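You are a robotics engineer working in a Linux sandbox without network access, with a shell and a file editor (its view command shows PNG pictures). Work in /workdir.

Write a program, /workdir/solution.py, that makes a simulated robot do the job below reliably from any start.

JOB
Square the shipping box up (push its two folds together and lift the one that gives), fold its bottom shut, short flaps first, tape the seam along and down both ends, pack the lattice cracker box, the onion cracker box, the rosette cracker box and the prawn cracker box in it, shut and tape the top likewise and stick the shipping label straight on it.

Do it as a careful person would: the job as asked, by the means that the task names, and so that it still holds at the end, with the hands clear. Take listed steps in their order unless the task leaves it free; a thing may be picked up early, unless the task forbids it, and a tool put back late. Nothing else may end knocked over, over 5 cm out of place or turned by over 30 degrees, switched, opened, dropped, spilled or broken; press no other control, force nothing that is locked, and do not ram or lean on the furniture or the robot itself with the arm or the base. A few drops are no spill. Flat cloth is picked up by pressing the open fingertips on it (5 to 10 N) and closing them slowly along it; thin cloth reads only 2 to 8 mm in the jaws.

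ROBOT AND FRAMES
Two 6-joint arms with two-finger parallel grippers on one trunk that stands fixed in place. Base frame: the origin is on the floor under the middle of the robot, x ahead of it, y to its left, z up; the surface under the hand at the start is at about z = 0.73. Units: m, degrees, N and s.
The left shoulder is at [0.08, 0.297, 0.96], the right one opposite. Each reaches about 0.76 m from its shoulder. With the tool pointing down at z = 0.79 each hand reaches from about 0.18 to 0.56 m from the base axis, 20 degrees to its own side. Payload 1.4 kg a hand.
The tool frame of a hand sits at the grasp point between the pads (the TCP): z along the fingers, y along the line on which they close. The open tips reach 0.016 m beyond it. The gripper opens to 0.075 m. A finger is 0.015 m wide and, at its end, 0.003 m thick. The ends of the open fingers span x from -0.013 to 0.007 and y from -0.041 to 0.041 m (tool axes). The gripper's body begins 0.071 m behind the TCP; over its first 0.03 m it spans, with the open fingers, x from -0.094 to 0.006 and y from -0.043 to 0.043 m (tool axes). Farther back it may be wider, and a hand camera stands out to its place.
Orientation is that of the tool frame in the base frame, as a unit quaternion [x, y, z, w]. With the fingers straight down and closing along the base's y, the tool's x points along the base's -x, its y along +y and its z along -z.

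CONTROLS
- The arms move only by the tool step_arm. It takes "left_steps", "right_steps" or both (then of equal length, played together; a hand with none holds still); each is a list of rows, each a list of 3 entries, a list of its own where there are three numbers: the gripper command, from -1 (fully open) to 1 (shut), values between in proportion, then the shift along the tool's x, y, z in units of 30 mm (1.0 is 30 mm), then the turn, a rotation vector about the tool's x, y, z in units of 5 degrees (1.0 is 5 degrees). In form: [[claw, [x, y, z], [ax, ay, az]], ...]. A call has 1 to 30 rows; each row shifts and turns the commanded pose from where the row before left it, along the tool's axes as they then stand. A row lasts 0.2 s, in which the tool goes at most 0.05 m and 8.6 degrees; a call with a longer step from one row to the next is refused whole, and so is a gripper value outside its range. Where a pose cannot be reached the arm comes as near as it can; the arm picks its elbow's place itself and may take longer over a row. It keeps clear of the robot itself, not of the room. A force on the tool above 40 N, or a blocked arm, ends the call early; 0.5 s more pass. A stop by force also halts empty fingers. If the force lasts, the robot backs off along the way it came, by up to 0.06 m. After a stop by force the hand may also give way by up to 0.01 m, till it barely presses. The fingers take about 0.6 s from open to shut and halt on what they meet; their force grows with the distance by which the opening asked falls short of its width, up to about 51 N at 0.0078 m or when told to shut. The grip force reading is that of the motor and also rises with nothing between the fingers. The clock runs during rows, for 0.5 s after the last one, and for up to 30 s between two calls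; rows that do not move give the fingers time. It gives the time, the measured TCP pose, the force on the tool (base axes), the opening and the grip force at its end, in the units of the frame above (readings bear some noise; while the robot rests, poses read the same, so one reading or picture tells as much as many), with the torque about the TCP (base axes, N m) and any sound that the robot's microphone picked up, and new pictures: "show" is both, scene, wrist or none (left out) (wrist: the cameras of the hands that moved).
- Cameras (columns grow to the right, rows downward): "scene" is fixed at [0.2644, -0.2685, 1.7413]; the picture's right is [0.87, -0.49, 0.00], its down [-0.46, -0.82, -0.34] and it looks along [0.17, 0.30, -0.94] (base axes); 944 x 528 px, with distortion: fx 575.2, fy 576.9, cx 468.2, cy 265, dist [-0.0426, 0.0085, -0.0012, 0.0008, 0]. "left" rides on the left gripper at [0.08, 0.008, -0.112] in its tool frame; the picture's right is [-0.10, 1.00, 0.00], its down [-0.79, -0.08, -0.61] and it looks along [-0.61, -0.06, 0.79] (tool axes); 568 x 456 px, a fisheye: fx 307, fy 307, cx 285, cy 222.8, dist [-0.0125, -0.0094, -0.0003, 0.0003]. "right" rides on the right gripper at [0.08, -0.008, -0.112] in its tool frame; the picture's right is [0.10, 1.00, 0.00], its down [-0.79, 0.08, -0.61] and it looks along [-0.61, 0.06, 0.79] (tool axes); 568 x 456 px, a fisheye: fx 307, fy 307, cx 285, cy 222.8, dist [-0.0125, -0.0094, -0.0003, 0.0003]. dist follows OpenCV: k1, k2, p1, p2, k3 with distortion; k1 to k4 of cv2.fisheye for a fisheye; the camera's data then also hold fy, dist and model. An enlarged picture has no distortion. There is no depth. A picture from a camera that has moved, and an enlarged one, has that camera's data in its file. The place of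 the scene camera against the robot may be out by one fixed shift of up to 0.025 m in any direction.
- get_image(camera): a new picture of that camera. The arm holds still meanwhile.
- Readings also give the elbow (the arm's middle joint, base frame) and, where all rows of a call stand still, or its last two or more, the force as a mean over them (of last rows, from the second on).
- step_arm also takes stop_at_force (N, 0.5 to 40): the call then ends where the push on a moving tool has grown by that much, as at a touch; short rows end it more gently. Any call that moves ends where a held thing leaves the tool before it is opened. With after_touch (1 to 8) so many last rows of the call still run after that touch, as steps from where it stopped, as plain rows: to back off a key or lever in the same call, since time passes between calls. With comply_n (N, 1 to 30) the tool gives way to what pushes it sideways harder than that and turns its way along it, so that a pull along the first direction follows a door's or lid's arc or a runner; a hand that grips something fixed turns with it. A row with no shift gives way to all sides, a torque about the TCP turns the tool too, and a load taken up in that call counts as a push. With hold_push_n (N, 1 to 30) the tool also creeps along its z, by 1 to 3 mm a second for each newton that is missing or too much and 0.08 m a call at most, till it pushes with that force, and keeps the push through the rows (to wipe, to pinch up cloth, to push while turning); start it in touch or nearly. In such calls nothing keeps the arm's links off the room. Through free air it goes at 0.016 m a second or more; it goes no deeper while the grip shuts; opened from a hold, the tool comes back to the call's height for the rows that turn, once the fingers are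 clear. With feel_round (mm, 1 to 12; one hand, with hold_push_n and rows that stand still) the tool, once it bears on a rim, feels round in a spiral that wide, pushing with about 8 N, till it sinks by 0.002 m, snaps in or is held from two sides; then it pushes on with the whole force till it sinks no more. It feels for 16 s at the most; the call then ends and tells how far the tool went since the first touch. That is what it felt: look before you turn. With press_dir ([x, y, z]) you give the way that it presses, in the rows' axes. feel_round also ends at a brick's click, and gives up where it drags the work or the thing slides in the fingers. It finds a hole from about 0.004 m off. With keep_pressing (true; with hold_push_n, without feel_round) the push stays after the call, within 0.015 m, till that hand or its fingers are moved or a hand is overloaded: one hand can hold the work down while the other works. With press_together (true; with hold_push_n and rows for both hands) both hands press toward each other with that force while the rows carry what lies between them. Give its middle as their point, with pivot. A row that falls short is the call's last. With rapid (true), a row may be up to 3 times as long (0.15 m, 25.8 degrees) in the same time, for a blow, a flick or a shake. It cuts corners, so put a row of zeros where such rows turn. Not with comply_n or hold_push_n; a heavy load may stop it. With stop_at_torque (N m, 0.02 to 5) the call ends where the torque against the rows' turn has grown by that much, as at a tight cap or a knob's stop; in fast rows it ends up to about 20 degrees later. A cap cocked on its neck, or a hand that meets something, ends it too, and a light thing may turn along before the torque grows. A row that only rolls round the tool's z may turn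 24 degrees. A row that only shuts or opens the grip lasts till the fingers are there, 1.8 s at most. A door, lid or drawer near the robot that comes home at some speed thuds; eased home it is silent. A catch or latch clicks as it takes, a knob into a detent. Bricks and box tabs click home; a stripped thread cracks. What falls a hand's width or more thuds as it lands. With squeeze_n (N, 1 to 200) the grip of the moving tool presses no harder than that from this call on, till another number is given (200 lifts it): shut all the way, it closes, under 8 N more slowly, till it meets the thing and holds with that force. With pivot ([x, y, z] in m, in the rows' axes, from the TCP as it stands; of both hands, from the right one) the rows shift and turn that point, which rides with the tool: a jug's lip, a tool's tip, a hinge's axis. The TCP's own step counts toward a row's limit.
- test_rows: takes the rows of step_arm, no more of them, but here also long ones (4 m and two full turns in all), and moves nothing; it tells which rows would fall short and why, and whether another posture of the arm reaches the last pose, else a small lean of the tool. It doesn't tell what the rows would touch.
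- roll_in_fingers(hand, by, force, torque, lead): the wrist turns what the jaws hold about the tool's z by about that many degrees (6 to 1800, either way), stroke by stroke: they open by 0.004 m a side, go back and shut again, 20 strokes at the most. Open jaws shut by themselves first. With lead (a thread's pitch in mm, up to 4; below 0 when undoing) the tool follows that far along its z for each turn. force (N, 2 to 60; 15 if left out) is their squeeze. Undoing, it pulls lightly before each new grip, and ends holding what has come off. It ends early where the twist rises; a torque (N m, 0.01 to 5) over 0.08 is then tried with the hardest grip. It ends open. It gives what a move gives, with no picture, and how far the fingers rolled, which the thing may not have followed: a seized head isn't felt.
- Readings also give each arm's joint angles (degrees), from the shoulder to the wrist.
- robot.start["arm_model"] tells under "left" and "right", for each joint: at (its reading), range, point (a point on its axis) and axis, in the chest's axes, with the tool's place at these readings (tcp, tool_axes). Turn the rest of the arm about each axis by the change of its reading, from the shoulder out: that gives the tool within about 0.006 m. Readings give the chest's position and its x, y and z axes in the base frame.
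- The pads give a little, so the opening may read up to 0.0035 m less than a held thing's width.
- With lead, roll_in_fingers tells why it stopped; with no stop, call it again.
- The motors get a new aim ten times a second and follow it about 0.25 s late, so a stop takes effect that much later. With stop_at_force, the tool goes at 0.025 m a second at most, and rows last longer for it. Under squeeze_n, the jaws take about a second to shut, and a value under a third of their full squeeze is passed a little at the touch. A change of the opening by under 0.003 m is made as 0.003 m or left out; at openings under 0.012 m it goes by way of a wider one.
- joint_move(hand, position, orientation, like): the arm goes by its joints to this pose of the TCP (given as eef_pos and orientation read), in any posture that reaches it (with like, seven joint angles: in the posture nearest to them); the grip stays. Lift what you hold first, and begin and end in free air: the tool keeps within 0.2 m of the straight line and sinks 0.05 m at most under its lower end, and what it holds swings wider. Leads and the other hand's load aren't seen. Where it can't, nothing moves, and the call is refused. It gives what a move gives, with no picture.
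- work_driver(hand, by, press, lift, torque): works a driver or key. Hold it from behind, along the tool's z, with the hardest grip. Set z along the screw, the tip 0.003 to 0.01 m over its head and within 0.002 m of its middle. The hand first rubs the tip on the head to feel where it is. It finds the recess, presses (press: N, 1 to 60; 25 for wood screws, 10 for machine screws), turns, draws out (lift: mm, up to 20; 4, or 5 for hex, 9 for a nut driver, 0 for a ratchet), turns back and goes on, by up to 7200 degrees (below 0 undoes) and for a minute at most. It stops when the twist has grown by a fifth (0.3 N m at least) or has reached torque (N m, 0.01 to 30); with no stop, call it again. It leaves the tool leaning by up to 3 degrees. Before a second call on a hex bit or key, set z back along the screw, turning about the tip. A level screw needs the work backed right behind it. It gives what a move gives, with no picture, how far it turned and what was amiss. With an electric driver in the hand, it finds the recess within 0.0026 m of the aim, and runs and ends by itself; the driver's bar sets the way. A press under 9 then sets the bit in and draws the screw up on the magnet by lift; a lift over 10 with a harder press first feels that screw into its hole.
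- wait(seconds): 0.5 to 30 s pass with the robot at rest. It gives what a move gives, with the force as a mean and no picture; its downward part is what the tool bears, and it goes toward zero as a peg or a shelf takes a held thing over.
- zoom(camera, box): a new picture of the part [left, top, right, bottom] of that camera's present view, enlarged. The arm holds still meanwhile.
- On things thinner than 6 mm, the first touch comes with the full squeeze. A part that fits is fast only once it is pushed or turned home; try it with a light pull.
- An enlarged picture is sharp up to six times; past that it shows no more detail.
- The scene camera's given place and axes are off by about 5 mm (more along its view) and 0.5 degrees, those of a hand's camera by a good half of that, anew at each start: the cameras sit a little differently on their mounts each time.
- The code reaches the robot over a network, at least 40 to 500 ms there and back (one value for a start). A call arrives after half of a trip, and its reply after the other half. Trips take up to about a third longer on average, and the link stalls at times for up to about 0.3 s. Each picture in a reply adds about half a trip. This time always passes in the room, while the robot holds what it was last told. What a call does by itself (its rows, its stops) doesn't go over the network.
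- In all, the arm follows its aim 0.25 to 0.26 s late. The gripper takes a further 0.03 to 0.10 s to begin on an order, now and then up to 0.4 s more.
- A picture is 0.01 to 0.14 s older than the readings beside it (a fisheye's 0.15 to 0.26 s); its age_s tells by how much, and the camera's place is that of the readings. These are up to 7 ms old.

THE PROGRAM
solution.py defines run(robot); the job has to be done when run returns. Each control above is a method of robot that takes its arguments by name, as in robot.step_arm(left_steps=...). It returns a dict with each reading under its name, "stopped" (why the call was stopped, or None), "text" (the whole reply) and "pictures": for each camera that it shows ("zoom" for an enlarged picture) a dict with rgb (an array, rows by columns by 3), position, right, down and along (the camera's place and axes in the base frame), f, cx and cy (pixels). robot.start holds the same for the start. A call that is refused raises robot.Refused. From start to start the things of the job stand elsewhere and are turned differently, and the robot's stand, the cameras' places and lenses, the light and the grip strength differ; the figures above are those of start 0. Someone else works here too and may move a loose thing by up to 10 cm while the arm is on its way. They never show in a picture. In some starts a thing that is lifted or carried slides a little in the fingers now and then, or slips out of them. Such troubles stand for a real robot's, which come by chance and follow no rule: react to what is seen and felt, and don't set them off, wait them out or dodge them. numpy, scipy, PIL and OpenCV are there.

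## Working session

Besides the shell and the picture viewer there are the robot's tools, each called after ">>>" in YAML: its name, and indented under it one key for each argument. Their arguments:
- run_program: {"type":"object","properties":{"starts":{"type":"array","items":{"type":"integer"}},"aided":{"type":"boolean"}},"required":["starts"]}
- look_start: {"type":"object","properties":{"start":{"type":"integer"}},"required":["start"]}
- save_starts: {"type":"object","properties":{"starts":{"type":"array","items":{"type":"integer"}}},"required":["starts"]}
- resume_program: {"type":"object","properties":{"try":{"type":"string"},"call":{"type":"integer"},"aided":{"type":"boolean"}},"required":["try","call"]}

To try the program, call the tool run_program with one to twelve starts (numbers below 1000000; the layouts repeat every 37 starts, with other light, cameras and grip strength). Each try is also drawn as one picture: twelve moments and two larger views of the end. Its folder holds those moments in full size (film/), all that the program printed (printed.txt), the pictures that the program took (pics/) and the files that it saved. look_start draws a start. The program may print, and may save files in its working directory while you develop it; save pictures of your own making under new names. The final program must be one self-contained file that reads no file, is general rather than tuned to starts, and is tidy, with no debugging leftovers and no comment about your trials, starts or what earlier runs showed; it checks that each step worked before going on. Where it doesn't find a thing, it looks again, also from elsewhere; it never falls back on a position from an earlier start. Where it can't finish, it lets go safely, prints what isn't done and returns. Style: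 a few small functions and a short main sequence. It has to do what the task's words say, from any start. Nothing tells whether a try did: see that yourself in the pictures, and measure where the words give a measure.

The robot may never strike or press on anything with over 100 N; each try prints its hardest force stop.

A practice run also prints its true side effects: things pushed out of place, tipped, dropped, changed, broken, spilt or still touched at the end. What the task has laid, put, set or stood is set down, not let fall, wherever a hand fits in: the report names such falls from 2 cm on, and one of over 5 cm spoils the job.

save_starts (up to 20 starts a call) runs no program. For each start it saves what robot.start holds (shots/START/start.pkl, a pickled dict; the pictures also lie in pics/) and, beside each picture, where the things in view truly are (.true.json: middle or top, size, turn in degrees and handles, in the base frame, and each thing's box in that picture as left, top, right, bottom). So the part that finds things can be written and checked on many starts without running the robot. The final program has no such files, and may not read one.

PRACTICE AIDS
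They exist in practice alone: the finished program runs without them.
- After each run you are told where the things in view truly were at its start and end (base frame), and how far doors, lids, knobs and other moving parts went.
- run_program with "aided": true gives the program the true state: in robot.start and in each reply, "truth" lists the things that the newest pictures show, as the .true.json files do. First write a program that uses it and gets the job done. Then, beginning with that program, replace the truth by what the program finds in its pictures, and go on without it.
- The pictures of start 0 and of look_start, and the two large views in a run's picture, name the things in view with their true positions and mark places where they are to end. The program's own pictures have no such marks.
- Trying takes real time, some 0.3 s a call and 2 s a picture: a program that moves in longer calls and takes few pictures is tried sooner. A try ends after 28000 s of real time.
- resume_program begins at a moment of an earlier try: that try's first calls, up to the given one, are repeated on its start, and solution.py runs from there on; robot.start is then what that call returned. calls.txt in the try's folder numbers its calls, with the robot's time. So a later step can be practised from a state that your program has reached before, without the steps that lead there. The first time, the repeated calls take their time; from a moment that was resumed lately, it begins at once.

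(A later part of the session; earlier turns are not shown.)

```bash
cd /workdir; cat src/x_main.py src/d_scene.py src/e_poses.py
```

```text
# ---------------------------------------------------------------- the job

def make_room(box):
    """Moves the things that are in the way of the work, or that the left hand cannot reach."""
    scene, rig = box.scene, box.rig
    stations = [opening_station(box), standing_station(box), turning_station(box), packing_station(box)]
    stations += [short_flap_station(box, arm) for arm in rig.arms] + [taping_station(box, z) for z in (STANDING, UPRIGHT)]
    for _ in range(4):
        if readiness(scene, "gun")[1] < 3:
            clear_away(scene, "gun")
    for station in stations:
        ideal, best = station.best(LOOSE)
        hindering = LOOSE if station.best()[1] < min(7, best - 2) else ()
        for name in sorted(hindering, key=lambda name: -length((scene.at[name] - ideal)[:3, 3])):
            others = tuple(other for other in hindering if other != name)
            hindering = others if station.best(others)[1] >= min(7, best - 2) else hindering
        for name in hindering:
            clear_away(scene, name, when_packing(box))
    done = []
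    while names := [name for name in awkward(when_packing(box)) if name not in done]:
        done.append(handiest(scene, names))
        clear_away(scene, done[-1], when_packing(box))


def tidy_up(box):
    """Puts the gun back, as near to where it lay as there is room."""
    scene, home = box.scene, box.scene.home["gun"]

    def nearness(frames):
        return -100 * length(place(frames, GUN_OUTLINE) - place(home, GUN_OUTLINE)).mean(-1)

    scene.park(box.rig.left)
    frames = level(spot_of(home) + GUN_STEPS, home[2, 3])
    frames = frames[scene.room(frames, GUN_OUTLINE[3:], ("gun",), 0) > 2]
    frames = frames[handle_reach(scene, frames) > 3]
    frames = frames[np.argsort(-nearness(frames))[:20]]
    for _ in range(3):
        if len(frames) and nearness(scene.at["gun"]) < nearness(frames[0]) - 2.5:
            move(scene, "gun", frames, nearness(frames))
    scene.park(box.rig.right)


def recover(box):
    """Frees both hands, and looks at the box and at what has been dropped."""
    scene, rig = box.scene, box.rig
    for arm in rig.arms:
        if arm.holds:
            rig.go({arm: [arm.pose, raised(arm.pose, 0.05)]}, speed=0.015)
        else:
            box.leave(arm)
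    for arm in rig.arms:
        if arm.holds in LOOSE:
            put(scene, arm, arm.holds, scene.aside[arm.holds])
        scene.watch(arm, box.T, None if arm.holds else OPEN)
    box.locate()
    for name in LOOSE:
        if name not in scene.at and name not in box.packed:
            scene.seek(name)


CLOSING = (fold_short_flaps, fold_long_flaps, tape_seam)
STEPS = (make_room, unfold, stand_up, *CLOSING, turn_over, pack, *CLOSING, take_label, stick_label, tidy_up, check_label)


def due(box, number):
    """The number of the step to go on with, by the look of the box, after this one has failed."""
    if STEPS[number] not in (unfold, stand_up, *CLOSING):
        return number - (STEPS[number] is pack)
    if box.lying:
        return STEPS.index(unfold if box.shear < 12 else stand_up)
    first = STEPS.index(fold_short_flaps, 0 if box.empty else STEPS.index(pack))
    return first + int(box.upper[[LEFT, RIGHT]].min() > 78 and box.shear > 75)


def work(box, number=0):
    """Does the steps from this one on, and returns those that are left undone."""
    setbacks = 0
    while number < len(STEPS) and setbacks < 8:
        if succeeds(STEPS[number], box):
            number += 1
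        elif any(succeeds(recover, box) for _ in range(3)):
            number, setbacks = due(box, number), setbacks + 1
        else:
            break
    return STEPS[number:]


def run(robot):
    scene, undone = Scene(Rig(robot)), STEPS
    if any(succeeds(Scene.survey, scene) for _ in range(2)):
        undone = work(Box(scene, scene.at.pop("flat") @ LYING, 2))
    if undone:
        print("Not done:", ", ".join(step.__name__.replace("_", " ") for step in undone))
# ---------------------------------------------------------------- what is where

def lengthwise(views, F):
    """Turns the flat box's frame the right way round: the dark slit between its upper flaps is nearer to the fold that stays down."""
    def shade(view, F):
        lines = grid(np.arange(-0.042, -0.017, 0.002), np.r_[-0.12:-0.06:0.01, 0.07:0.13:0.01], [0.002])
        u, v = np.clip(view.pixels(place(inverse(view.T) @ F, lines)), 0, view.size - 1).astype(int).T
        light, seen = view.tones[v, u, 2].reshape(13, -1), (view.free[v, u] > 0.5).reshape(13, -1).all(0)
        return ((light.max(0) - light.min(0)) * seen).sum()

    return max(F, F @ HALF_TURN, key=lambda F: sum(shade(view, F) for view in views))


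class Scene:
    """The cameras' calibration and the frames of the things on the table."""

    def __init__(self, rig):
        self.rig, self.at, self.home, self.tone, self.box = rig, {}, {}, {}, None
        self.form, self.aside = dict(THINGS), {}
        self.eye, self.eye_spread = camera_pose(rig.robot.start["pictures"]["scene"]), (0.5, 0.012)

    def blocks(self, *but):
        """The room that the things and the two walls beside the table take; until they are known, all but the nearest room."""
        if not self.at:
            return [(pose(R=spin(2, heading)) @ pose((distance + 0.1, 0, 1)), np.array([0.1, 1.5, 1]))
                    for heading, distance in ((-45, 0.62), (0, 0.62), (45, 0.6), (90, 0.45))] + [(pose((0.5, 0, TABLE)), np.array([1, 1, 0.085]))]
        blocks = [(T @ pose(self.form[name][2]), np.array(self.form[name][3]))
                  for name, T in self.at.items() if name not in but + ("table",)]
        walls = [((0, 0.72, 0.5), (1.5, 0.1, 1)), ((0.48, 0, 0.5), (0.1, 1.5, 1))] * ("walls" not in but)
        blocks += self.box.blocks() if self.box and "box" not in but else []
        return blocks + [(self.at["table"] @ pose(p), np.array(half)) for p, half in walls]

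    def room(self, frames, outline, but=(), overhang=0.03):
        """Scores frames of a thing by how far its outline is from other things, the trunk and the table's edge."""
        P = place(frames, outline) * [1, 1, 0] + 0.75 * Z
        gap = overhang - block_gap(P, 0, (self.at["table"], TABLE_TOP))
        for block in self.blocks(*but) + [(raised(TRUNK[0], -0.07), TRUNK[1])]:
            gap = np.minimum(gap, block_gap(P, 0, block))
        return 500 * gap.min(-1)

    def views(self, target):
        """Pictures from the scene camera and from each hand whose camera faces the target."""
        arms = [arm for arm in self.rig.arms if unit(place(inverse(arm.pose @ arm.mount), target))[2] > 0.6]
        return [self.view(arm) for arm in [None] + arms]

    def transit(self, arm, goal, width=None, but=(), **options):
        self.rig.transit(arm, goal, self.blocks(*but), width, **options)

    def view(self, arm=None, spread=(0.6, 0.0025)):
        """A new picture from a hand's camera or, with no arm, from the scene camera."""
        name = arm.name if arm else "scene"
        picture = self.rig.robot.get_image(camera=name)["pictures"][name]
        view = View(picture, arm.pose @ arm.mount if arm else self.eye, spread if arm else self.eye_spread, self.tone.get(name, 0.))
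        for each in self.rig.arms:
            view.hide_arm(each, each is arm)
        return view

    def balance(self, name, views):
        """Takes the tone of the bare table as a camera's zero."""
        tones = []
        for view in views:
            uv = view.pixels(place(inverse(view.T), grid(np.arange(0.36, 0.62, 0.005), np.arange(-0.5, 0.2, 0.005), [TABLE])))
            u, v = uv[((uv > 0) & (uv < view.size)).all(1)].astype(int).T
            tones += list(view.tones[v, u][view.free[v, u] > 0.5])
        tones = np.array([t for t in tones if t[1] - t[0] > 0.05])
        check(len(tones) > 100, "the %s camera does not show the table" % name)
        self.tone[name] = np.median(tones[tones[:, 2] > np.percentile(tones[:, 2], 90) - 0.3], 0)
        for view in views:
            view.tones -= self.tone[name]

    def everywhere(self, name):
        """The spots on the table at which a thing may lie."""
        if name == "leaflet":
            spots = grid(np.arange(-0.05, 0.19, 0.015), np.arange(-0.3, 0.3, 0.015), range(-25, 26, 5))
        else:
            step, turn, most = dict(flat=(0.025, 10, 180), gun=(0.018, 9, 180), label=(0.014, 15, 75)).get(name, (0.014, 24, 180))
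            spots = grid(np.arange(-0.38, 0.3, step), np.arange(-0.6, 0.6, step), range(-most, most, turn))
        return np.c_[place(self.at["table"], spots * [1, 1, 0])[:, :2], spots[:, 2] + heading_of(self.at["table"])]

    def candidates(self, name, form, views, spots):
        """Fits one form of a thing at the spots where it seems to be; its first faces have to show, as they tell its heading."""
        (faces, colours), z, middle, half = form
        others, fits = self.blocks(name, "walls"), []
        for spot in itertools.islice(search([view.without(others) for view in views], (faces, colours), z, spots), 9):
            T = level(spot, z) @ pose(middle)
            seeing = [view.without([(B, size) for B, size in others if B[2, 3] < FLAT + 0.005 or
                                    length((B - view.T)[:3, 3]) < length((T - view.T)[:3, 3])]) for view in views]
            seeing.sort(key=lambda view: -len(view.shades(place(T, grid(*[(-1, 0, 1)] * 3) * half))) / (0.6 + length((T - view.T)[:3, 3])))
            fit = Fit(lambda x: moved(level(x, z), faces), colours, spot, (0.02, 0.02, 15), seeing[:5], max(0.012, max(half) / 6), 0.008)
            fits.append((fit.share * (fit.covariance[2, 2] < 2.5 ** 2 and fit.hits[:7].sum() > 7), fit.x, form))
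            if len(fits) > (name in CRACKERS) and max(share for share, _, _ in fits) > (0.7 if len(fits) < 4 else 0.55):
                break
        return fits

    def find(self, name, views, spots=None):
        """Looks for a thing at the spots, or all over the table, and notes its frame if it shows well enough.

        A thing that has been in a hand may lie on another of its faces.
        """
        forms = [THINGS[name]] + FALLEN.get(name, []) * (name in self.aside)
        fits = [fit for form in forms for fit in self.candidates(name, form, views, self.everywhere(name) if spots is None else spots)]
        share, spot, form = max(fits, key=lambda fit: fit[0] + 0.04 * (fit[2] is self.form[name]))
        if share < 0.5:
            return False
        self.at[name], self.form[name] = level(spot, form[1]), form
        if name == "flat":
            self.at[name] = lengthwise(views, self.at[name])
        return True

    def recheck(self, name):
        """Looks at a thing again before it is touched, and returns how far it is from where it was."""
        before, ((faces, colours), _, middle, _) = self.at[name], self.form[name]
        views = self.views(place(before, np.array(middle)))
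        near = grid(*[np.linspace(-1, 1, 5)] * 3) * [0.015, 0.015, 8] + spot_of(before)
        around = grid(*[np.arange(-0.13, 0.13, 0.013)] * 2, range(-180, 180, 12)) + spot_of(before)
        if not (self.find(name, views, near) or Fit(lambda x: moved(before, faces), colours, [], [], views, 0.005).share > 0.6
                or self.find(name, views, around)):
            aims = [arm.aim for arm in self.rig.arms]
            self.seek(name)
            if apart(self.at[name], before) < 0.03:
                for arm, aim in zip(self.rig.arms, aims):
                    self.transit(arm, aim)
        return apart(self.at[name], before)

    def whole(self, names):
        """A model of the named things as they stand."""
        return model(*[(moved(self.at[n], faces[None]), colour) for n in names for faces, colour in zip(*THINGS[n][0])])

    def refine(self, views):
        """Fits all known things to the views at once; the first view is the scene camera's, which is corrected too."""
        names = list(self.at)
        fit = Fit(lambda x: np.vstack([moved(level(spot, THINGS[n][1]), THINGS[n][0][0]) for n, spot in zip(names, x.reshape(-1, 3))]),
                  self.whole(names)[1], np.concatenate([spot_of(self.at[n]) for n in names]), (0.02, 0.02, 5) * len(names), views, 0)
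        self.at = {n: level(spot, THINGS[n][1]) for n, spot in zip(names, fit.x.reshape(-1, 3))}
        self.eye = views[0].T = nudged(views[0].T, fit.nudges[0])

    def postures(self, arm, count, targets, liked=()):
        """Unlike poses of a hand from which its camera shows the targets, and from some of them the liked points."""
        share = RANDOM.uniform(size=(6, 6000))
        R = down(arm.side * (45 - 135 * share[0]), 65 * share[1]) @ spin(2, 220 * share[2] - 110)
        T = pose(np.c_[0.15 + 0.4 * share[3], arm.side * (0.55 * share[4] - 0.1), 0.88 + 0.14 * share[5]], R)
        rays = unit(place(inverse(T @ arm.mount), np.array([*targets, *liked])))
        seen = (rays[..., 2] > 0.72) & (rays[..., 1] < 0.2)
        T = T[(arm.margin(T) > 10) & seen[:, :len(targets)].all(1) & (seen.all(1) | (RANDOM.uniform(size=len(T)) < 0.03))]
        T = T[arm.clearance(T, self.blocks(), OPEN, self.rig.other(arm).spheres(), 0.8) > 0.04]
        check(len(T), "the %s hand has no room to look" % arm.name)
        q, chosen = arm.ik(T), [0]
        while len(chosen) < count:
            chosen.append(length(q[:, None] - q[chosen]).min(1).argmax())
        return T[sorted(set(chosen), key=lambda i: q[i, 5])]

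    def calibrate(self, shots, names, rounds):
        """Finds the joints' offsets and the cameras' seats from hand pictures of these things, which it shifts to suit."""
        faces, colours = self.whole(names)
        spread = np.r_[([2] * 5 + [3] + [0.3] * 3 + [0.003] * 3) * 2, 0.03, 0.03, 3]
        z = np.r_[np.concatenate([np.r_[arm.offset, arm.seat] for arm in self.rig.arms]), 0, 0, 0] / spread

        def predicted(z, arm, q):
            own = (z * spread)[12 * (arm.side < 0):][:12]
            return inverse(level((z * spread)[24:], 0)) @ arm.fk(q + own[:6]) @ arm.camera @ nudged(pose(), own[6:])

        for reach, start in rounds:
            sights = []
            for arm, q, view in shots:
                view.T, view.spread = predicted(z, arm, q), np.repeat(start, 3)
                fit = Fit(lambda x: faces, colours, [], [], [view], reach, 0.02)
                weight = np.linalg.cholesky(np.linalg.inv(fit.covariance + np.diag(np.repeat((0.35, 0.0015), 3) ** 2))).T
                sights += [(arm, q, nudged(view.T, fit.nudges[0]), weight)] * bool(fit.share > 0.55)
            z = least_squares(lambda z: np.concatenate([z] + [w @ difference(predicted(z, arm, q), T) for arm, q, T, w in sights]),
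                              z, loss="soft_l1", f_scale=1.5, max_nfev=10).x
        world = level((z * spread)[24:], 0)
        self.eye, self.at = world @ self.eye, {name: world @ T for name, T in self.at.items()}
        for arm, q, view in shots:
            view.T, view.spread = world @ predicted(z, arm, q), np.repeat((0.6, 0.0025), 3)
        for arm, own in zip(self.rig.arms, (z * spread)[:24].reshape(2, 12)):
            check(sum(sight[0] is arm for sight in sights) > 1, "the %s camera does not show the things" % arm.name)
            change, arm.offset, arm.seat = own[:6] - arm.offset, own[:6], own[6:]
            arm.q, arm.aim = arm.q + change, arm.fk(arm.ik(arm.aim) + change)

    def park(self, arm):
        """Folds an arm up out of the way."""
        self.transit(arm, arm.fk(arm.folded))

    def watch(self, arm, T, width=None):
        """Takes a hand aside, to where its camera overlooks the work in frame T."""
        x, y, z, pitch = grid((0.31, 0.27, 0.35, 0.22, 0.17), (0.38, 0.33, 0.28, 0.22, 0.16), (0.98, 1.03), (42, 32, 22)).T
        poses = pose(np.c_[x, T[1, 3] + y * arm.side, z], down(-arm.side * np.degrees(np.arctan2(y, T[0, 3] - x)), pitch))
        cost = 150 * np.maximum(0.34 - np.hypot(y, T[0, 3] - x), 0) + (42 - pitch) / 10
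        self.transit(arm, arm.easiest(pose(), poses, self.blocks(), cost=cost)[0], width)

    def look_around(self):
        """Pictures from each hand in unlike postures, and one from the scene camera with the arms pieced out."""
        shots, overviews = [], []
        for arm in self.rig.arms:
            self.park(arm)
        for arm, far in zip(self.rig.arms, ((0.5, 0.2, TABLE), (0.3, -0.45, TABLE))):
            for i, T in enumerate(self.postures(arm, 7, [(0.43, -0.16, TABLE)], [far])):
                self.transit(arm, T)
                self.rig.grip(arm, OPEN, 1)
                shots.append((arm, arm.q, self.view(arm)))
                overviews += [self.view()] if i % 2 == 0 else []
            self.balance(arm.name, [view for owner, _, view in shots if owner is arm])
            self.park(arm)
        overview = self.view()
        for view in overviews:
            overview.tones = np.where(overview.free[..., None] > 0, overview.tones, view.tones)
            overview.free = np.maximum(overview.free, view.free)
        self.balance("scene", [overview])
        return shots, overview

    def survey(self):
        """Finds everything, and calibrates the arms and cameras on the way."""
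        shots, overview = self.look_around()
        views = [overview] + [view for _, _, view in shots]
        spots = grid(np.arange(0.2, 0.7, 0.025), np.arange(-0.5, 0.2, 0.025), range(-180, 0, 10))
        self.at["flat"] = level(next(search(views, *THINGS["flat"][:2], spots, 1)), THINGS["flat"][1])
        self.calibrate(shots, ["flat"], ((0.05, (3, 0.015)), (0.02, (1.5, 0.007))))
        faces, colours = self.whole(["flat"])
        overview.T = nudged(overview.T, Fit(lambda x: faces, colours, [], [], [overview], 0.04).nudges[0])
        spots = grid(np.arange(0.3, 0.85, 0.02), np.arange(-0.55, 0.1, 0.02), range(-60, 20, 3))
        spot = next(search(views, TABLE_RIM, TABLE, spots, 1, 400))
        self.at["table"] = level(Fit(lambda x: moved(level(x, TABLE), THINGS["table"][0][0]), ["table"], spot, (0.03, 0.03, 3), views, 0, 0.03).x, TABLE)
        missing = [name for name in list(THINGS)[1:] if not self.find(name, views)]
        self.refine(views)
        self.calibrate(shots, [name for name in self.at if name not in ("table", "leaflet")], ((0.008, (1, 0.005)),))
        overview.T = self.eye
        self.refine(views)
        self.eye_spread = (0.08, 0.001)
        for name in missing:
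            self.find(name, views) or self.seek(name)
        self.home = dict(self.at)

    def seek(self, name):
        """Looks for a thing again, from the scene camera and with the hands over one part of the table after another."""
        parts = [(arm, arm.side * across) for arm in self.rig.arms for across in (0.4, 0.1)]
        for arm, across in parts[2:] + parts[:2] if name == "gun" else parts:
            if len(arm.held) == 0 and arm.jaws > 0.05:
                views = []
                for T in self.postures(arm, 2, [place(self.at["table"], (-0.2, across, 0))]):
                    self.rig.transit(arm, T, self.blocks(name))
                    views.append(self.view(arm))
                self.park(arm)
                if self.find(name, views + [self.view()]):
                    return
        raise Trouble("the %s was not found" % name)

# ---------------------------------------------------------------- hand poses in the box's frame
# Side 1 is the left hand and the left end of the box, side -1 the right.

FLAT, STANDING, UPRIGHT = THINGS["flat"][1], 0.861, 0.786
LID = 0.055
LEAD = -4


def inward(side):
    return 90 - 90 * side


def flap_grip(side, angle=0., wall=-1, along=0.065, pitch=40):
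    """A grip on the near (-1) or far (1) upper flap, by the end on this side."""
    hinge = pose((0, 0.082 * wall, 0.051), spin(0, wall * angle))
    return hinge @ pose((-side * along, 0, 0.06), down(inward(side), pitch))


def near_grip(shear):
    """Grips on the near flap that keep clear of the short flap, which stands close behind it in a sheared box."""
    along = np.clip(0.085 - 0.038 / np.tan(np.radians(min(shear, 80))), -0.02, 0.065)
    return lambda side, angle=0.: flap_grip(side, angle, -1, along)


def end_grip(side, angle=0.):
    """A grip on the very end of the far flap, which leaves the box's top free."""
    return flap_grip(side, angle, 1, 0.097, 74)


def on_flap(heading, angle, reach, aside, lean, tilt=0.):
    """Fingertips on the outside of the upper flap that folds toward the heading."""
    hinge = (-0.11, 0, 0.047) if heading % 180 == 0 else (-0.082, 0, 0.051)
    point = spin(2, heading) @ (hinge + spin(1, angle) @ [-0.002, 0, reach])
    return tip_at(point + aside, spin(0, tilt) @ down(heading, lean), np.interp(angle, (30, 90), (SLANTED_EDGE, STRAIGHT_EDGE)))


def on_short_flap(side, angle, aside=0.):
    """Two fingertips, which take a short flap down into the box."""
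    stages = (0, 45, 80, 100, 140, 165)
    reach, y, lean, tilt = (np.interp(angle, stages, values) for values in (
        (0.066, 0.067, 0.063, 0.061, 0.058, 0.058), (aside, 0.6 * aside, 0, 0.004, 0.012, 0.012),
        (28, 36, 38, 38, 24, 10), (4, 5, 7, 7, 12, 12)))
    return on_flap(inward(side), angle, reach, y * Y, lean, tilt)


def holding_short_flap(angle):
    """The right hand's shut fingers, which keep to the near half of their flap."""
    reach, y, lean = (np.interp(angle, (0, 45, 60, 95), values) for values in (
        (0.062, 0.067, 0.065, 0.054), (0, 0, -0.009, -0.02), (30, 38, 40, 48)))
    return on_flap(180, angle, reach, y * Y, lean)


def on_near_flap(angle):
    reach, x, lean = (np.interp(angle, (0, 50, 85), values) for values in ((0.062, 0.065, 0.056), (0.01, 0.01, 0.04), (22, 38, 40)))
    return on_flap(90, angle, reach, x * X, lean)


def on_far_flap(angle, width):
    """The left hand's far finger on the far flap; its other finger comes down on the near flap."""
    reach = np.interp(angle, (30, 90), (0.064, 0.06)) * toward(angle)
    return tip_at((-0.055, 0.082 - reach[1] - width / 2, 0.053 + reach[0]), down(0, 45), 0.003)


def on_right_wall(shear):
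    return tip_at((0.112, -0.08, 0.022) + 0.125 * toward(shear), down(172, 60), SLANTED_EDGE)


def on_lid(z):
    """The left hand flat on the far flap, out of the tape gun's way."""
    return tip_at((-0.02, 0.058, LID + z), down(-55, 72), STRAIGHT_EDGE)


def rolling(x, z, tilt, y=0.):
    """The gun's frame with its roller at x, y and z over the lid, and the handle leading to the left by tilt."""
    R = spin(1, -tilt) @ np.array([[0, 1, 0], [0, 0, -1], [-1, 0, 0]])
    return pose(np.array([x, y, LID + z]) - R @ ROLLER, R)


def in_box(x, y, z, lean=0.):
    """The left hand with a cracker box whose middle is at x, y, z."""
    return pose((x, y, z), spin(0, lean)) @ CRACKER_GRIP


def clamps(side):
    """Shut fingers on a long wall: for each stage of turning the box over, poses to choose from.

    They stand nearly square to the wall, since slanted fingertips slide on card.
    """
    slant, roll = grid((30, 60, 90), range(-15, 106, 20)).T
    R = spin(1, slant) @ down(-76 * side, 90)
    return np.array([tip_at((-0.012, 0.084 * side, z), R @ spin(2, side * (slant - roll + 68 - turn))) for z, turn in (
        (-0.04, 0), (0.01, 15), (0.028, 45), (0.028, 75), (0.028, 105), (0.015, 135), (-0.012, 135), (-0.037, 135))])


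def at_fold(side, x):
    """In the flat box's frame: shut fingers on the table beside a fold, lowest corner first, in several slants to choose from."""
    return np.array([tip_at((-side * x, -0.028, -0.0065), spin(2, 8 * side * np.sign(slant)) @ spin(0, slant) @ spin(1, -side * lean) @ down(90),
                            STRAIGHT_EDGE if slant > 0 else SLANTED_EDGE) for lean in ((28, 18) if side > 0 else [14]) for slant in (15, 28, -14)])


def pressing(arm, P):
    """In the base frame: fingertips on points, leaning as their distance from the shoulder asks."""
    d = P - arm.axis
    pitch = np.interp(length(d[..., :2]), (0.3, 0.6, 0.7), (5, 35, 55))
    return tip_at(P, down(np.degrees(np.arctan2(d[..., 1], d[..., 0])), pitch), STRAIGHT_EDGE)


def flat_hand(pitch, roll):
    """Fingers that point along x and close vertically."""
    return down(0, pitch) @ spin(2, 90 * np.asarray(roll))


LIFTING_GRIP = flap_grip(1, 0, 1, 0.05, 45)
SCOOP = [shifted(pose((0, 0.082, 0.131), spin(0, -33)) @ pose((0, -0.082, -0.131)) @ LIFTING_GRIP, d)
         for d in ((0, 0.008, 0.032), (0, 0, 0), (0, 0.005, 0), (-0.03, 0.12, -0.03))]
CRACKER_GRIP = pose((0.018, 0, 0.003), down(0, 43))
GUN_GRIP, TAPING_GRIP = pose((0.042, 0, -0.004), down(180, np.array([-7, -10])))
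```

```bash
cd /workdir; cat src/b_arms.py; sed -n '/^def model/,$p' src/c_vision.py | tail -n 110
```

```text
# ---------------------------------------------------------------- the arms

LIMITS = np.array([[-148, -88, 28.8, -88, 2, -118], [148, 118, 175, 88, 178, 118]])
STIFFNESS = np.array([80, 80, 80, 10, 10, 10])
WRIST = np.array([0.044, 0, 0.1665])
FINGER = [(0.003, 0.012, 0.004), (-0.009, 0.012, 0.004), (0.002, -0.025, 0.005), (-0.045, -0.025, 0.005),
          (0, -0.055, 0.007), (-0.07, -0.052, 0.006)]
PALM = [(x, y, -0.086, 0.016) for y in (-0.028, 0.028) for x in (-0.079, -0.044, -0.009)] + [
    (-0.044, 0, -0.122, 0.036), (-0.044, 0, -0.1665, 0.04), (0.03, 0, -0.122, 0.012), (0.085, 0, -0.118, 0.022)]
GUARD = np.array([(-0.04, 0, -0.069, 0.086), (0, -0.036, 0, 0.033), (0, 0.036, 0, 0.033), (0.085, 0, -0.127, 0.035), (-0.044, 0, -0.1665, 0.052)])
TRUNK = (pose((0, 0, 0.827)), np.array([0.144, 0.43, 0.025]))
STRAIGHT_EDGE, SLANTED_EDGE = 0.007, -0.013


class Arm:
    """One arm. Angles and poses are the true ones: what the motors read plus the offsets found by the camera."""

    def __init__(self, name, side):
        self.name, self.side = name, side
        self.axis = np.array([0.06, 0.3 * side, 0.96])
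        self.offset, self.seat, self.lag, self.miss = np.zeros((4, 6))
        self.jaws = self.width = OPEN
        self.q = self.reading = self.aim = self.sent = self.camera = self.grip = self.adrift = None
        self.folded = np.array([5 if side > 0 else -65, -35, 110, 65, 90, 0.])
        self.carry(None)

    def carry(self, spheres, weight=0., centre=(0, 0, 0), tip=(0, 0, 0.016), name=None):
        """Notes what the hand holds, and the point at which it pushes on things."""
        self.holds = name
        self.held = np.zeros((0, 4)) if spheres is None else np.array(spheres)
        self.weight, self.centre, self.tip = weight, np.array(centre), np.array(tip)

    @property
    def pose(self):
        return self.fk(self.q)

    @property
    def mount(self):
        return self.camera @ nudged(pose(), self.seat)

    def links(self, q):
        """The joints' places, their axes and the tool pose."""
        s, R, p, places, axes = self.side, EYE, self.axis, [], []
        chain = ((2, -s, (0.02, 0, 0)), (1, 1, (0, 0, 0.264)), (1, 1, (-0.06, 0, 0.245)),
                 (1, 1, (0, 0, 0.074)), (0, -s, (0, 0, 0)), (2, -s, WRIST))
        for i, (axis, sign, step) in enumerate(chain):
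            R = R @ spin(axis, sign * (q[..., i] - 90 * (i == 4)))
            places.append(p + 0 * R[..., 0])
            axes.append(sign * R[..., axis])
            p = p + R @ step
        return np.stack(places, -2), np.stack(axes, -2), pose(p, R)

    def fk(self, q):
        return self.links(q)[2]

    def ik(self, T, least=0.):
        """Joint angles for a pose. Out of reach, the elbow keeps its least bend or, with none, runs on below its limit."""
        R, angle = T[..., :3, :3], lambda y, x: np.degrees(np.arctan2(y, x))
        wrist = T[..., :3, 3] - R @ WRIST - self.axis
        swing = angle(wrist[..., 1], wrist[..., 0])
        M = spin(2, -swing) @ R
        pitch = (angle(M[..., 0, 2], M[..., 2, 2]) + 45) % 360 - 45
        yaw = np.degrees(np.arcsin(np.clip(-M[..., 1, 2], -1, 1)))
        M = spin(0, -yaw) @ spin(1, -pitch) @ M
        r = length(wrist[..., :2]) - 0.02 - 0.074 * np.sin(np.radians(pitch))
        z = wrist[..., 2] - 0.074 * np.cos(np.radians(pitch))
        a, b = 0.264, np.hypot(0.06, 0.245)
        cosine = (r * r + z * z - a * a - b * b) / (2 * a * b)
        cosine = np.minimum(cosine, np.cos(np.radians(least))) if least else cosine
        bend = np.arccos(np.clip(cosine, -1, 1))
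        shoulder = angle(r, z) - angle(b * np.sin(bend), a + b * np.cos(bend))
        elbow = np.degrees(bend) + angle(0.06, 0.245)
        return np.stack([-self.side * swing, shoulder, elbow - 100 * np.maximum(cosine - 1, 0), pitch - shoulder - elbow,
                         90 - self.side * yaw, -self.side * angle(M[..., 1, 0], M[..., 0, 0])], -1)

    def margin(self, T, force=None):
        """Degrees that are left to the nearest joint limit; less for a nearly straight elbow, or if the arm is too soft for the force."""
        q = self.ik(T) if force is None else self.pushing(T, force)
        margin = np.minimum((q - self.offset - LIMITS[0]) * [1, 1, 0.6, 1, 1, 1], LIMITS[1] + self.offset - q).min(-1)
        return margin if force is None else np.minimum(margin, 400 * (0.13 - length((self.fk(q) - self.fk(self.ik(T)))[..., :3, 3])))

    def pushing(self, T, force):
        """The aim at which the soft joints bear the load and push with this force at pose T."""
        q = self.ik(T)
        places, axes, _ = self.links(q)
        moment = sum(np.cross(place(T, point)[..., None, :] - places, np.asarray(push)[..., None, :])
                     for push, point in ((force, self.tip), (self.weight * Z, self.centre)))
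        return q + np.degrees((axes * moment).sum(-1) / STIFFNESS)

    def aim_for(self, T, force):
        """The pose to ask for; one much farther from the hand would count as a blocked arm."""
        q = self.ik(T)
        give = self.pushing(T, force) + self.lag - q
        return self.fk(q + give * 0.105 / max(length(self.fk(q + give)[:3, 3] - T[:3, 3]), 0.105))

    def nearest(self, T):
        """The nearest pose within the arm's length."""
        check(self.margin(T).min() > -35, "the %s hand cannot reach far enough" % self.name)
        return self.fk(self.ik(T, 10 + self.offset[2]))

    def as_read(self, T):
        """The nearest pose within the joints' limits, as the motors count it."""
        return self.fk(np.clip(self.ik(self.nearest(T)) - self.offset, LIMITS[0] - [-1, -1, 5, -1, -1, -1], LIMITS[1] - 1))

    def leeway(self, T, places):
        """How far the hand is from where the controller stops it, near the trunk and the upper arm."""
        centres, shoulder = place(T, GUARD[:, :3]), places[..., 1:2, :]
        upper = places[..., 2:3, :] - shoulder
        along = np.clip(((centres - shoulder) * upper).sum(-1, keepdims=True) / 0.264 ** 2, 0, 1)
        return (np.minimum(block_gap(centres, 0, TRUNK), length(centres - shoulder - along * upper) - 0.027) - GUARD[:, 3]).min(-1)

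    def spheres(self, T=None, width=None, links=None):
        """Centres and radii of spheres that cover the hand, the arm and what it holds."""
        T, y = self.pose if T is None else T, (self.width if width is None else width) / 2 + 0.002
        hand = np.vstack([[(x, s * y, z, r) for s in (-1, 1) for x, z, r in FINGER], PALM])
        places, axes, _ = links or self.links(self.ik(T))
        shoulder, elbow, knuckle, wrist = (places[..., i, :] for i in (1, 2, 3, 4))
        arm = [wrist + 0.07 * self.side * axes[..., 4, :], knuckle + 0.04 * self.side * axes[..., 4, :]]
        arm += [shoulder + k * (elbow - shoulder) for k in (0.3, 0.65, 1)]
        arm += [elbow + k * (knuckle - elbow) for k in (0.25, 0.5, 0.75, 1)]
        centres = np.concatenate([place(T, hand[:, :3]), np.stack(arm, -2), place(T, self.held[:, :3])], -2)
        return centres, np.r_[hand[:, 3], [0.034] * 2, [0.045] * 3, [0.04] * 4, self.held[:, 3]]

    def clearance(self, T, blocks, width=None, other=None, floor=TABLE):
        """The least gap between the arm and the floor, the blocks, the trunk and the other arm's spheres."""
        links = self.links(self.ik(T))
        centres, radii = self.spheres(T, width, links)
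        gap = np.minimum(centres[..., 2] - radii - floor, np.where(np.arange(len(radii)) > 30, block_gap(centres, radii, TRUNK), 1))
        for block in blocks:
            gap = np.minimum(gap, block_gap(centres, radii, block))
        for centre, radius in zip(*other or ((), ())):
            gap = np.minimum(gap, length(centres - centre) - radius - radii - 0.02)
        return np.minimum(gap.min(-1), self.leeway(T, links[0]) + 0.003)

    def ease(self, frames, goal, blocks, width=0.06, floor=TABLE - 0.04, least=-10):
        """For a goal in each of the frames, the joints' margin or, if that is less, the clearance in steps of 2 mm."""
        T, force = goal_in(frames, goal)
        shape, score = T.shape[:-2], []
        T, force = T.reshape(-1, 4, 4), np.broadcast_to(force, shape + (3,)).reshape(-1, 3)
        for i in range(0, len(T), 1000):
            part = T[i:i + 1000]
            margin = self.margin(part, force[i:i + 1000] if self.weight or force.any() else None)
            near = margin > least
            margin[near] = np.minimum(margin[near], 500 * self.clearance(part[near], blocks, width, floor=floor))
            score += list(margin)
        return np.reshape(score, shape)

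    def easiest(self, within, poses, blocks, width=0.06, floor=TABLE - 0.04, cost=0.):
        """The easiest of several poses in a frame, or the first that is easy enough, and its score."""
        score = self.ease(within, poses, blocks, width, floor)
        best = (np.minimum(score, 10) - cost).argmax()
        return poses[best], score[best]

    def route(self, goal, blocks, other):
        """Poses that lead to the goal by two via points of the joints, clear of the blocks and the other arm."""
        ends = self.nearest(np.array([self.aim, goal]))
        first, last = self.ik(ends)
        width, share = max(self.width, self.jaws), np.linspace(0, 1, 13)[1:, None]
        room = self.clearance(ends, blocks, width, other) - 0.003

        def cost(vias):
            knots = np.concatenate([np.tile(first, (len(vias), 1, 1)), vias, np.tile(last, (len(vias), 1, 1))], 1)
            T = self.fk((knots[:, :-1, None] * (1 - share) + knots[:, 1:, None] * share).reshape(len(vias), -1, 6))
            P = T[..., :3, 3]
            need = np.minimum(0.035, (room + 0.3 * length(P[:, :, None] - ends[:, :3, 3])).min(-1))
            lack = np.maximum(need - self.clearance(T, blocks, width, other), 0).max(1)
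            way = length(np.diff(P, axis=1)).sum(1) + np.abs(np.diff(knots, axis=1)).max(-1).sum(1) / 400
            return 100 * lack + way, lack

        vias, spare = np.array([[first + (last - first) * k / 3 for k in (1, 2)]]), np.array([6, 6, 6, 6, 22, 6])
        costs, lack = cost(vias)
        for count, spread in enumerate((30, 30, 15, 15, 8, 40, 20, 10)):
            if lack[costs.argmin()] < (0.004 if count > 4 else 1e-6 if count == 0 else -1):
                break
            noise = RANDOM.normal(size=(60, 2, 6)) * spread * [0.6, 0.7, 0.7, 1, 1, 1] * (np.arange(60) > 0)[:, None, None]
            vias = np.clip(vias[[costs.argmin()]] + noise, LIMITS[0] + self.offset + spare, LIMITS[1] + self.offset - spare)
            costs, lack = cost(vias)
        knots = [first, *vias[costs.argmin()], last]
        return [self.fk(q) for a, b in zip(knots, knots[1:]) for q in np.linspace(a, b, max(5, int(np.abs(b - a).max() / 8)))[1:]]


def stepped(ways, speed, turn):
    """Cuts the arms' ways into equal numbers of steps; the first pose of a way is where it begins."""
    steps = {arm: [] for arm in ways}
    for i in range(max(map(len, ways.values())) - 1):
        legs = {arm: (way + way[-1:] * (i + 1))[i:i + 2] for arm, way in ways.items()}
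        changes = [difference(*leg) for leg in legs.values()]
        count = int(np.ceil(max(max(length(d[:3]) / turn, length(d[3:]) / speed, 1e-3) for d in changes)))
        for arm, leg in legs.items():
            steps[arm] += [blend(*leg, (k + 1) / count) for k in range(count)]
    return steps


class Rig:
    """Moves the two arms."""

    def __init__(self, robot):
        self.robot, self.heard, self.stops = robot, "", 0
        self.left, self.right = self.arms = Arm("left", 1), Arm("right", -1)
        self.read(robot.start)
        for arm in self.arms:
            arm.aim = arm.sent = arm.pose
            arm.camera = inverse(arm.pose) @ camera_pose(robot.start["pictures"][arm.name])

    def other(self, arm):
        return self.left if arm is self.right else self.right

    def read(self, reply):
        self.heard += " " + str(reply.get("heard") or "")
        for arm in self.arms:
            arm.reading = pose(reply[arm.name + "_eef_pos"], Rotation.from_quat(reply[arm.name + "_orientation"]).as_matrix())
            arm.q, arm.width = arm.ik(arm.reading) + arm.offset, reply[arm.name + "_grip_width"]

    def play(self, ways, speed=0.03, turn=6, hold=0, **options):
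        """Takes the arms' aims through the poses of their ways, together; a stop by force ends that."""
        aims = stepped({arm: [arm.aim] + way for arm, way in ways.items()}, speed, turn)
        ways = {arm: list(arm.as_read(np.array(way + way[-1:] * hold))) for arm, way in aims.items()}
        while any(ways.values()):
            ways = stepped({arm: [arm.sent] + way for arm, way in ways.items()}, 0.049, 8.5)
            for arm in ways:
                arm.aim = aims[arm][-1]
            stopped, done = self.send({arm: way[:30] for arm, way in ways.items()}, options), 30
            if stopped and "left the tool" not in stopped:
                self.stops += 1
                check(self.stops < 16, "the arms keep running into things")
                break
            if stopped:
                done = 1 + np.argmin(sum(length(np.array(way[:30])[:, :3, 3] - arm.sent[:3, 3]) for arm, way in ways.items()))
            ways = {arm: way[done:] for arm, way in ways.items()}
        for arm in self.arms:
            if arm not in aims and arm.adrift and apart(arm.sent, arm.as_read(arm.aim)) > 0.02:
                self.play({arm: [arm.aim]})

    def send(self, ways, options):
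        """One call of step_arm; returns why it was stopped, if it was. A stop sets both arms' commands to where they are."""
        steps = {}
        for arm, way in ways.items():
            D = inverse(np.array([arm.sent] + way[:-1])) @ way
            turns = Rotation.from_matrix(D[:, :3, :3]).as_rotvec(degrees=True)
            steps[arm.name + "_steps"] = [[1 - 2 * arm.jaws / OPEN, list(d / 0.03), list(w / 5)] for d, w in zip(D[:, :3, 3], turns)]
        try:
            reply = self.robot.step_arm(**steps, **options)
        except self.robot.Refused as refusal:
            raise Trouble("a move was refused: %s" % refusal)
        self.read(reply)
        for arm in self.arms:
            arm.sent = ways.get(arm, [arm.sent])[-1]
            if reply["stopped"] or arm.name + " hand out of reach" in reply["text"]:
                arm.sent, arm.adrift, arm.lag = arm.reading, True, np.zeros(6)
                arm.aim = arm.pose if arm in ways else arm.aim
        return reply["stopped"]

    def go(self, goals, within=pose(), learn=0., slack=0.04, touching=(), **options):
        """Moves through one goal or a list of goals for each arm, and returns the larger miss.

        With learn, that share of the last miss is added to the aim, up to slack, to make up for the joints'
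        friction. For an arm that is touching a surface, the miss along its push is left out of that.
        """
        ways, last = {}, {}
        for arm, way in goals.items():
            way = [goal_in(within, goal) for goal in (way if isinstance(way, list) else [way])]
            way = [(arm.nearest(T), force) for T, force in way]
            arm.lag = arm.lag + learn * arm.miss if learn else np.zeros(6)
            T, force = way[-1]
            aim = arm.fk(arm.ik(T) + arm.lag)
            if arm in touching:
                aim = shifted(aim, (place(T, arm.tip) - place(aim, arm.tip)) @ unit(force) * unit(force))
            share = slack / max(length(aim[:3, 3] - T[:3, 3]), slack)
            arm.lag = np.clip(share * (arm.ik(aim) - arm.ik(T)), -15, 15)
            ways[arm], last[arm] = [arm.aim_for(*goal) for goal in way], way[-1]
        self.play(ways, **options)
        errors = []
        for arm, (T, force) in last.items():
            error = place(T, arm.tip) - place(arm.pose, arm.tip)
            if arm in touching:
                depth = error @ unit(force) * unit(force)
                T, error = shifted(T, -depth), error - depth
            arm.miss = arm.ik(T) - arm.q
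            errors.append(length(error))
        return max(errors)

    def settle(self, goals, within=pose(), tries=2, tolerance=0.005, learn=1., speed=0.012, **options):
        """Goes to the goals and corrects the aim until the hands are there."""
        for _ in range(tries):
            error = self.go(goals, within, learn, speed=speed, **options)
            if error < tolerance:
                break
        return error

    def grip(self, arm, width, rows=3, **options):
        arm.jaws = width
        self.play({arm: [arm.aim]}, hold=rows, **options)

    def transit(self, arm, goal, blocks, width=None, speed=0.04):
        """Goes to a pose in free air by a way that keeps clear of things."""
        arm.jaws = arm.jaws if width is None else width
        for attempt in range(3):
            if attempt == 2 and not arm.holds:
                self.jump(arm, arm.fk(arm.folded))
            elif attempt or arm.adrift:
                self.jump(arm, arm.aim_for(arm.pose, 0 * Z))
            self.go({arm: arm.route(goal, blocks, self.other(arm).spheres())}, speed=speed, turn=speed * 180)
            if apart(arm.reading, arm.as_read(goal)) < 0.06:
                return
        raise Trouble("the %s hand did not get to where it was sent" % arm.name)

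    def jump(self, arm, T):
        """Moves an arm by its joints: out of a posture in which it is stuck, or on the spot to have its command known again."""
        sent = arm.as_read(T)
        try:
            self.read(self.robot.joint_move(hand=arm.name, position=list(sent[:3, 3]), like=list(np.insert(arm.ik(sent), 2, 0)),
                                            orientation=list(Rotation.from_matrix(sent[:3, :3]).as_quat())))
            arm.sent, arm.aim, arm.adrift = sent, T, False
        except self.robot.Refused as refusal:
            print("A move was refused:", refusal)

def model(*parts):
    return np.vstack([faces for faces, _ in parts]), [colour for faces, colour in parts for _ in faces]


def carton(shear=90, upper=(0, 0, 0, 0), lower=(0, 0, 0, 0)):
    """The box's faces: for the left, right, near and far wall in turn, the wall, its upper and its lower flap."""
    across, faces = toward(shear), []
    walls = ((-0.111 * X, -across, 0.081, 0.047), (0.111 * X, across, 0.081, 0.047),
             (-0.081 * across, X, 0.111, 0.051), (0.081 * across, -X, 0.111, 0.051))
    for (middle, run, half, hinge), *angles in zip(walls, upper, lower):
        faces.append([middle, half * run, hinge * Z])
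        for end, (along, inward, _) in zip((Z, -Z), toward(angles)):
            out = 0.04 * (along * end + inward * np.cross(Z, run))
            faces.append([middle + hinge * end + out, (half - 0.003) * run, out])
    return np.array(faces)


def cracker_model(colour):
    return model((np.delete(brick((0.0425, 0.027, 0.019)), 4, 0), colour), (sheet(0, -0.0065, 0.0425, 0.0205, 0.019), colour),
                 (sheet(0, 0.0205, 0.0425, 0.0065, 0.019), "band"))


def rim(x, y):
    return np.vstack([sheet(s * x, 0, 0.03, y) for s in (1, -1)] + [sheet(0, s * y, x, 0.03) for s in (1, -1)])


CRACKERS = ("lattice", "onion", "rosette", "prawn")
HUB, ROLLER = np.array([0.1245, 0.026, 0]), np.array([0.229, -0.034, 0])
DRUM = np.array([[HUB + 0.051 * toward(a), 0.0137 * toward(a + 90), 0.025 * Z] for a in range(0, 360, 30)])
TAPE = np.array([[(0.194, 0.006, 0), (0.025, -0.045, 0), 0.024 * Z]])
LEAF = 0.149 * spin(1, 27)[:, 2]
LYING, HALF_TURN = pose(R=spin(0, 90)), pose(R=spin(2, 180))
GUN_OUTLINE = np.vstack([grid((-0.06, 0, 0.06), [0], [0]), HUB + 0.055 * toward(np.arange(0, 360, 45)), ROLLER + [0.015, 0, 0]])
CRACKER_OUTLINE = grid((-0.043, 0, 0.043), (-0.027, 0.027), [0])
TABLE_TOP = np.array([0.362, 0.603, 1])
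TABLE_RIM = model((rim(0.33, 0.57), "table"), (rim(0.39, 0.63), "beyond"))
THINGS = dict(  # model, height of its frame, and the middle and half sizes of the room that it takes
    table=(model((sheet(0, 0, 0.362, 0.603), "table")), TABLE, (0, 0, -0.02), (0.36, 0.6, 0.02)),
    leaflet=(model(([[LEAF, 0.21 * Y, LEAF]], "paper")), TABLE, (0.1, 0, 0.13), (0.105, 0.215, 0.14)),
    flat=(model((moved(LYING, carton(2)), "card")), 0.7365, (0, 0, 0), (0.192, 0.13, 0.006)),
    label=(model((sheet(0, 0, 0.057, 0.038), "label"), (brick((0.055, 0.06, 0.037), (0.03, 0, -0.038)), "feeder")),
           0.805, (0.015, 0, -0.037), (0.073, 0.061, 0.038)),
    gun=(model((brick((0.064, 0.01, 0.0135), 0.002 * Z), "red"), (TAPE, "roll"), (disc(HUB + 0.026 * Z, 0.035), "red"),
               (disc(HUB + 0.025 * Z, 0.051), "roll"), (DRUM, "roll")), 0.759, (0.09, 0.012, 0), (0.156, 0.066, 0.03)),
    **{name: (cracker_model(name), 0.749, (0, 0, 0), (0.0425, 0.027, 0.019)) for name in CRACKERS})
FALLEN = {name: [(model((brick(half), name)), TABLE + half[2], (0, 0, 0), half)
                 for half in ((0.0425, 0.027, 0.019), (0.0425, 0.019, 0.027), (0.019, 0.027, 0.0425))] for name in CRACKERS}
```

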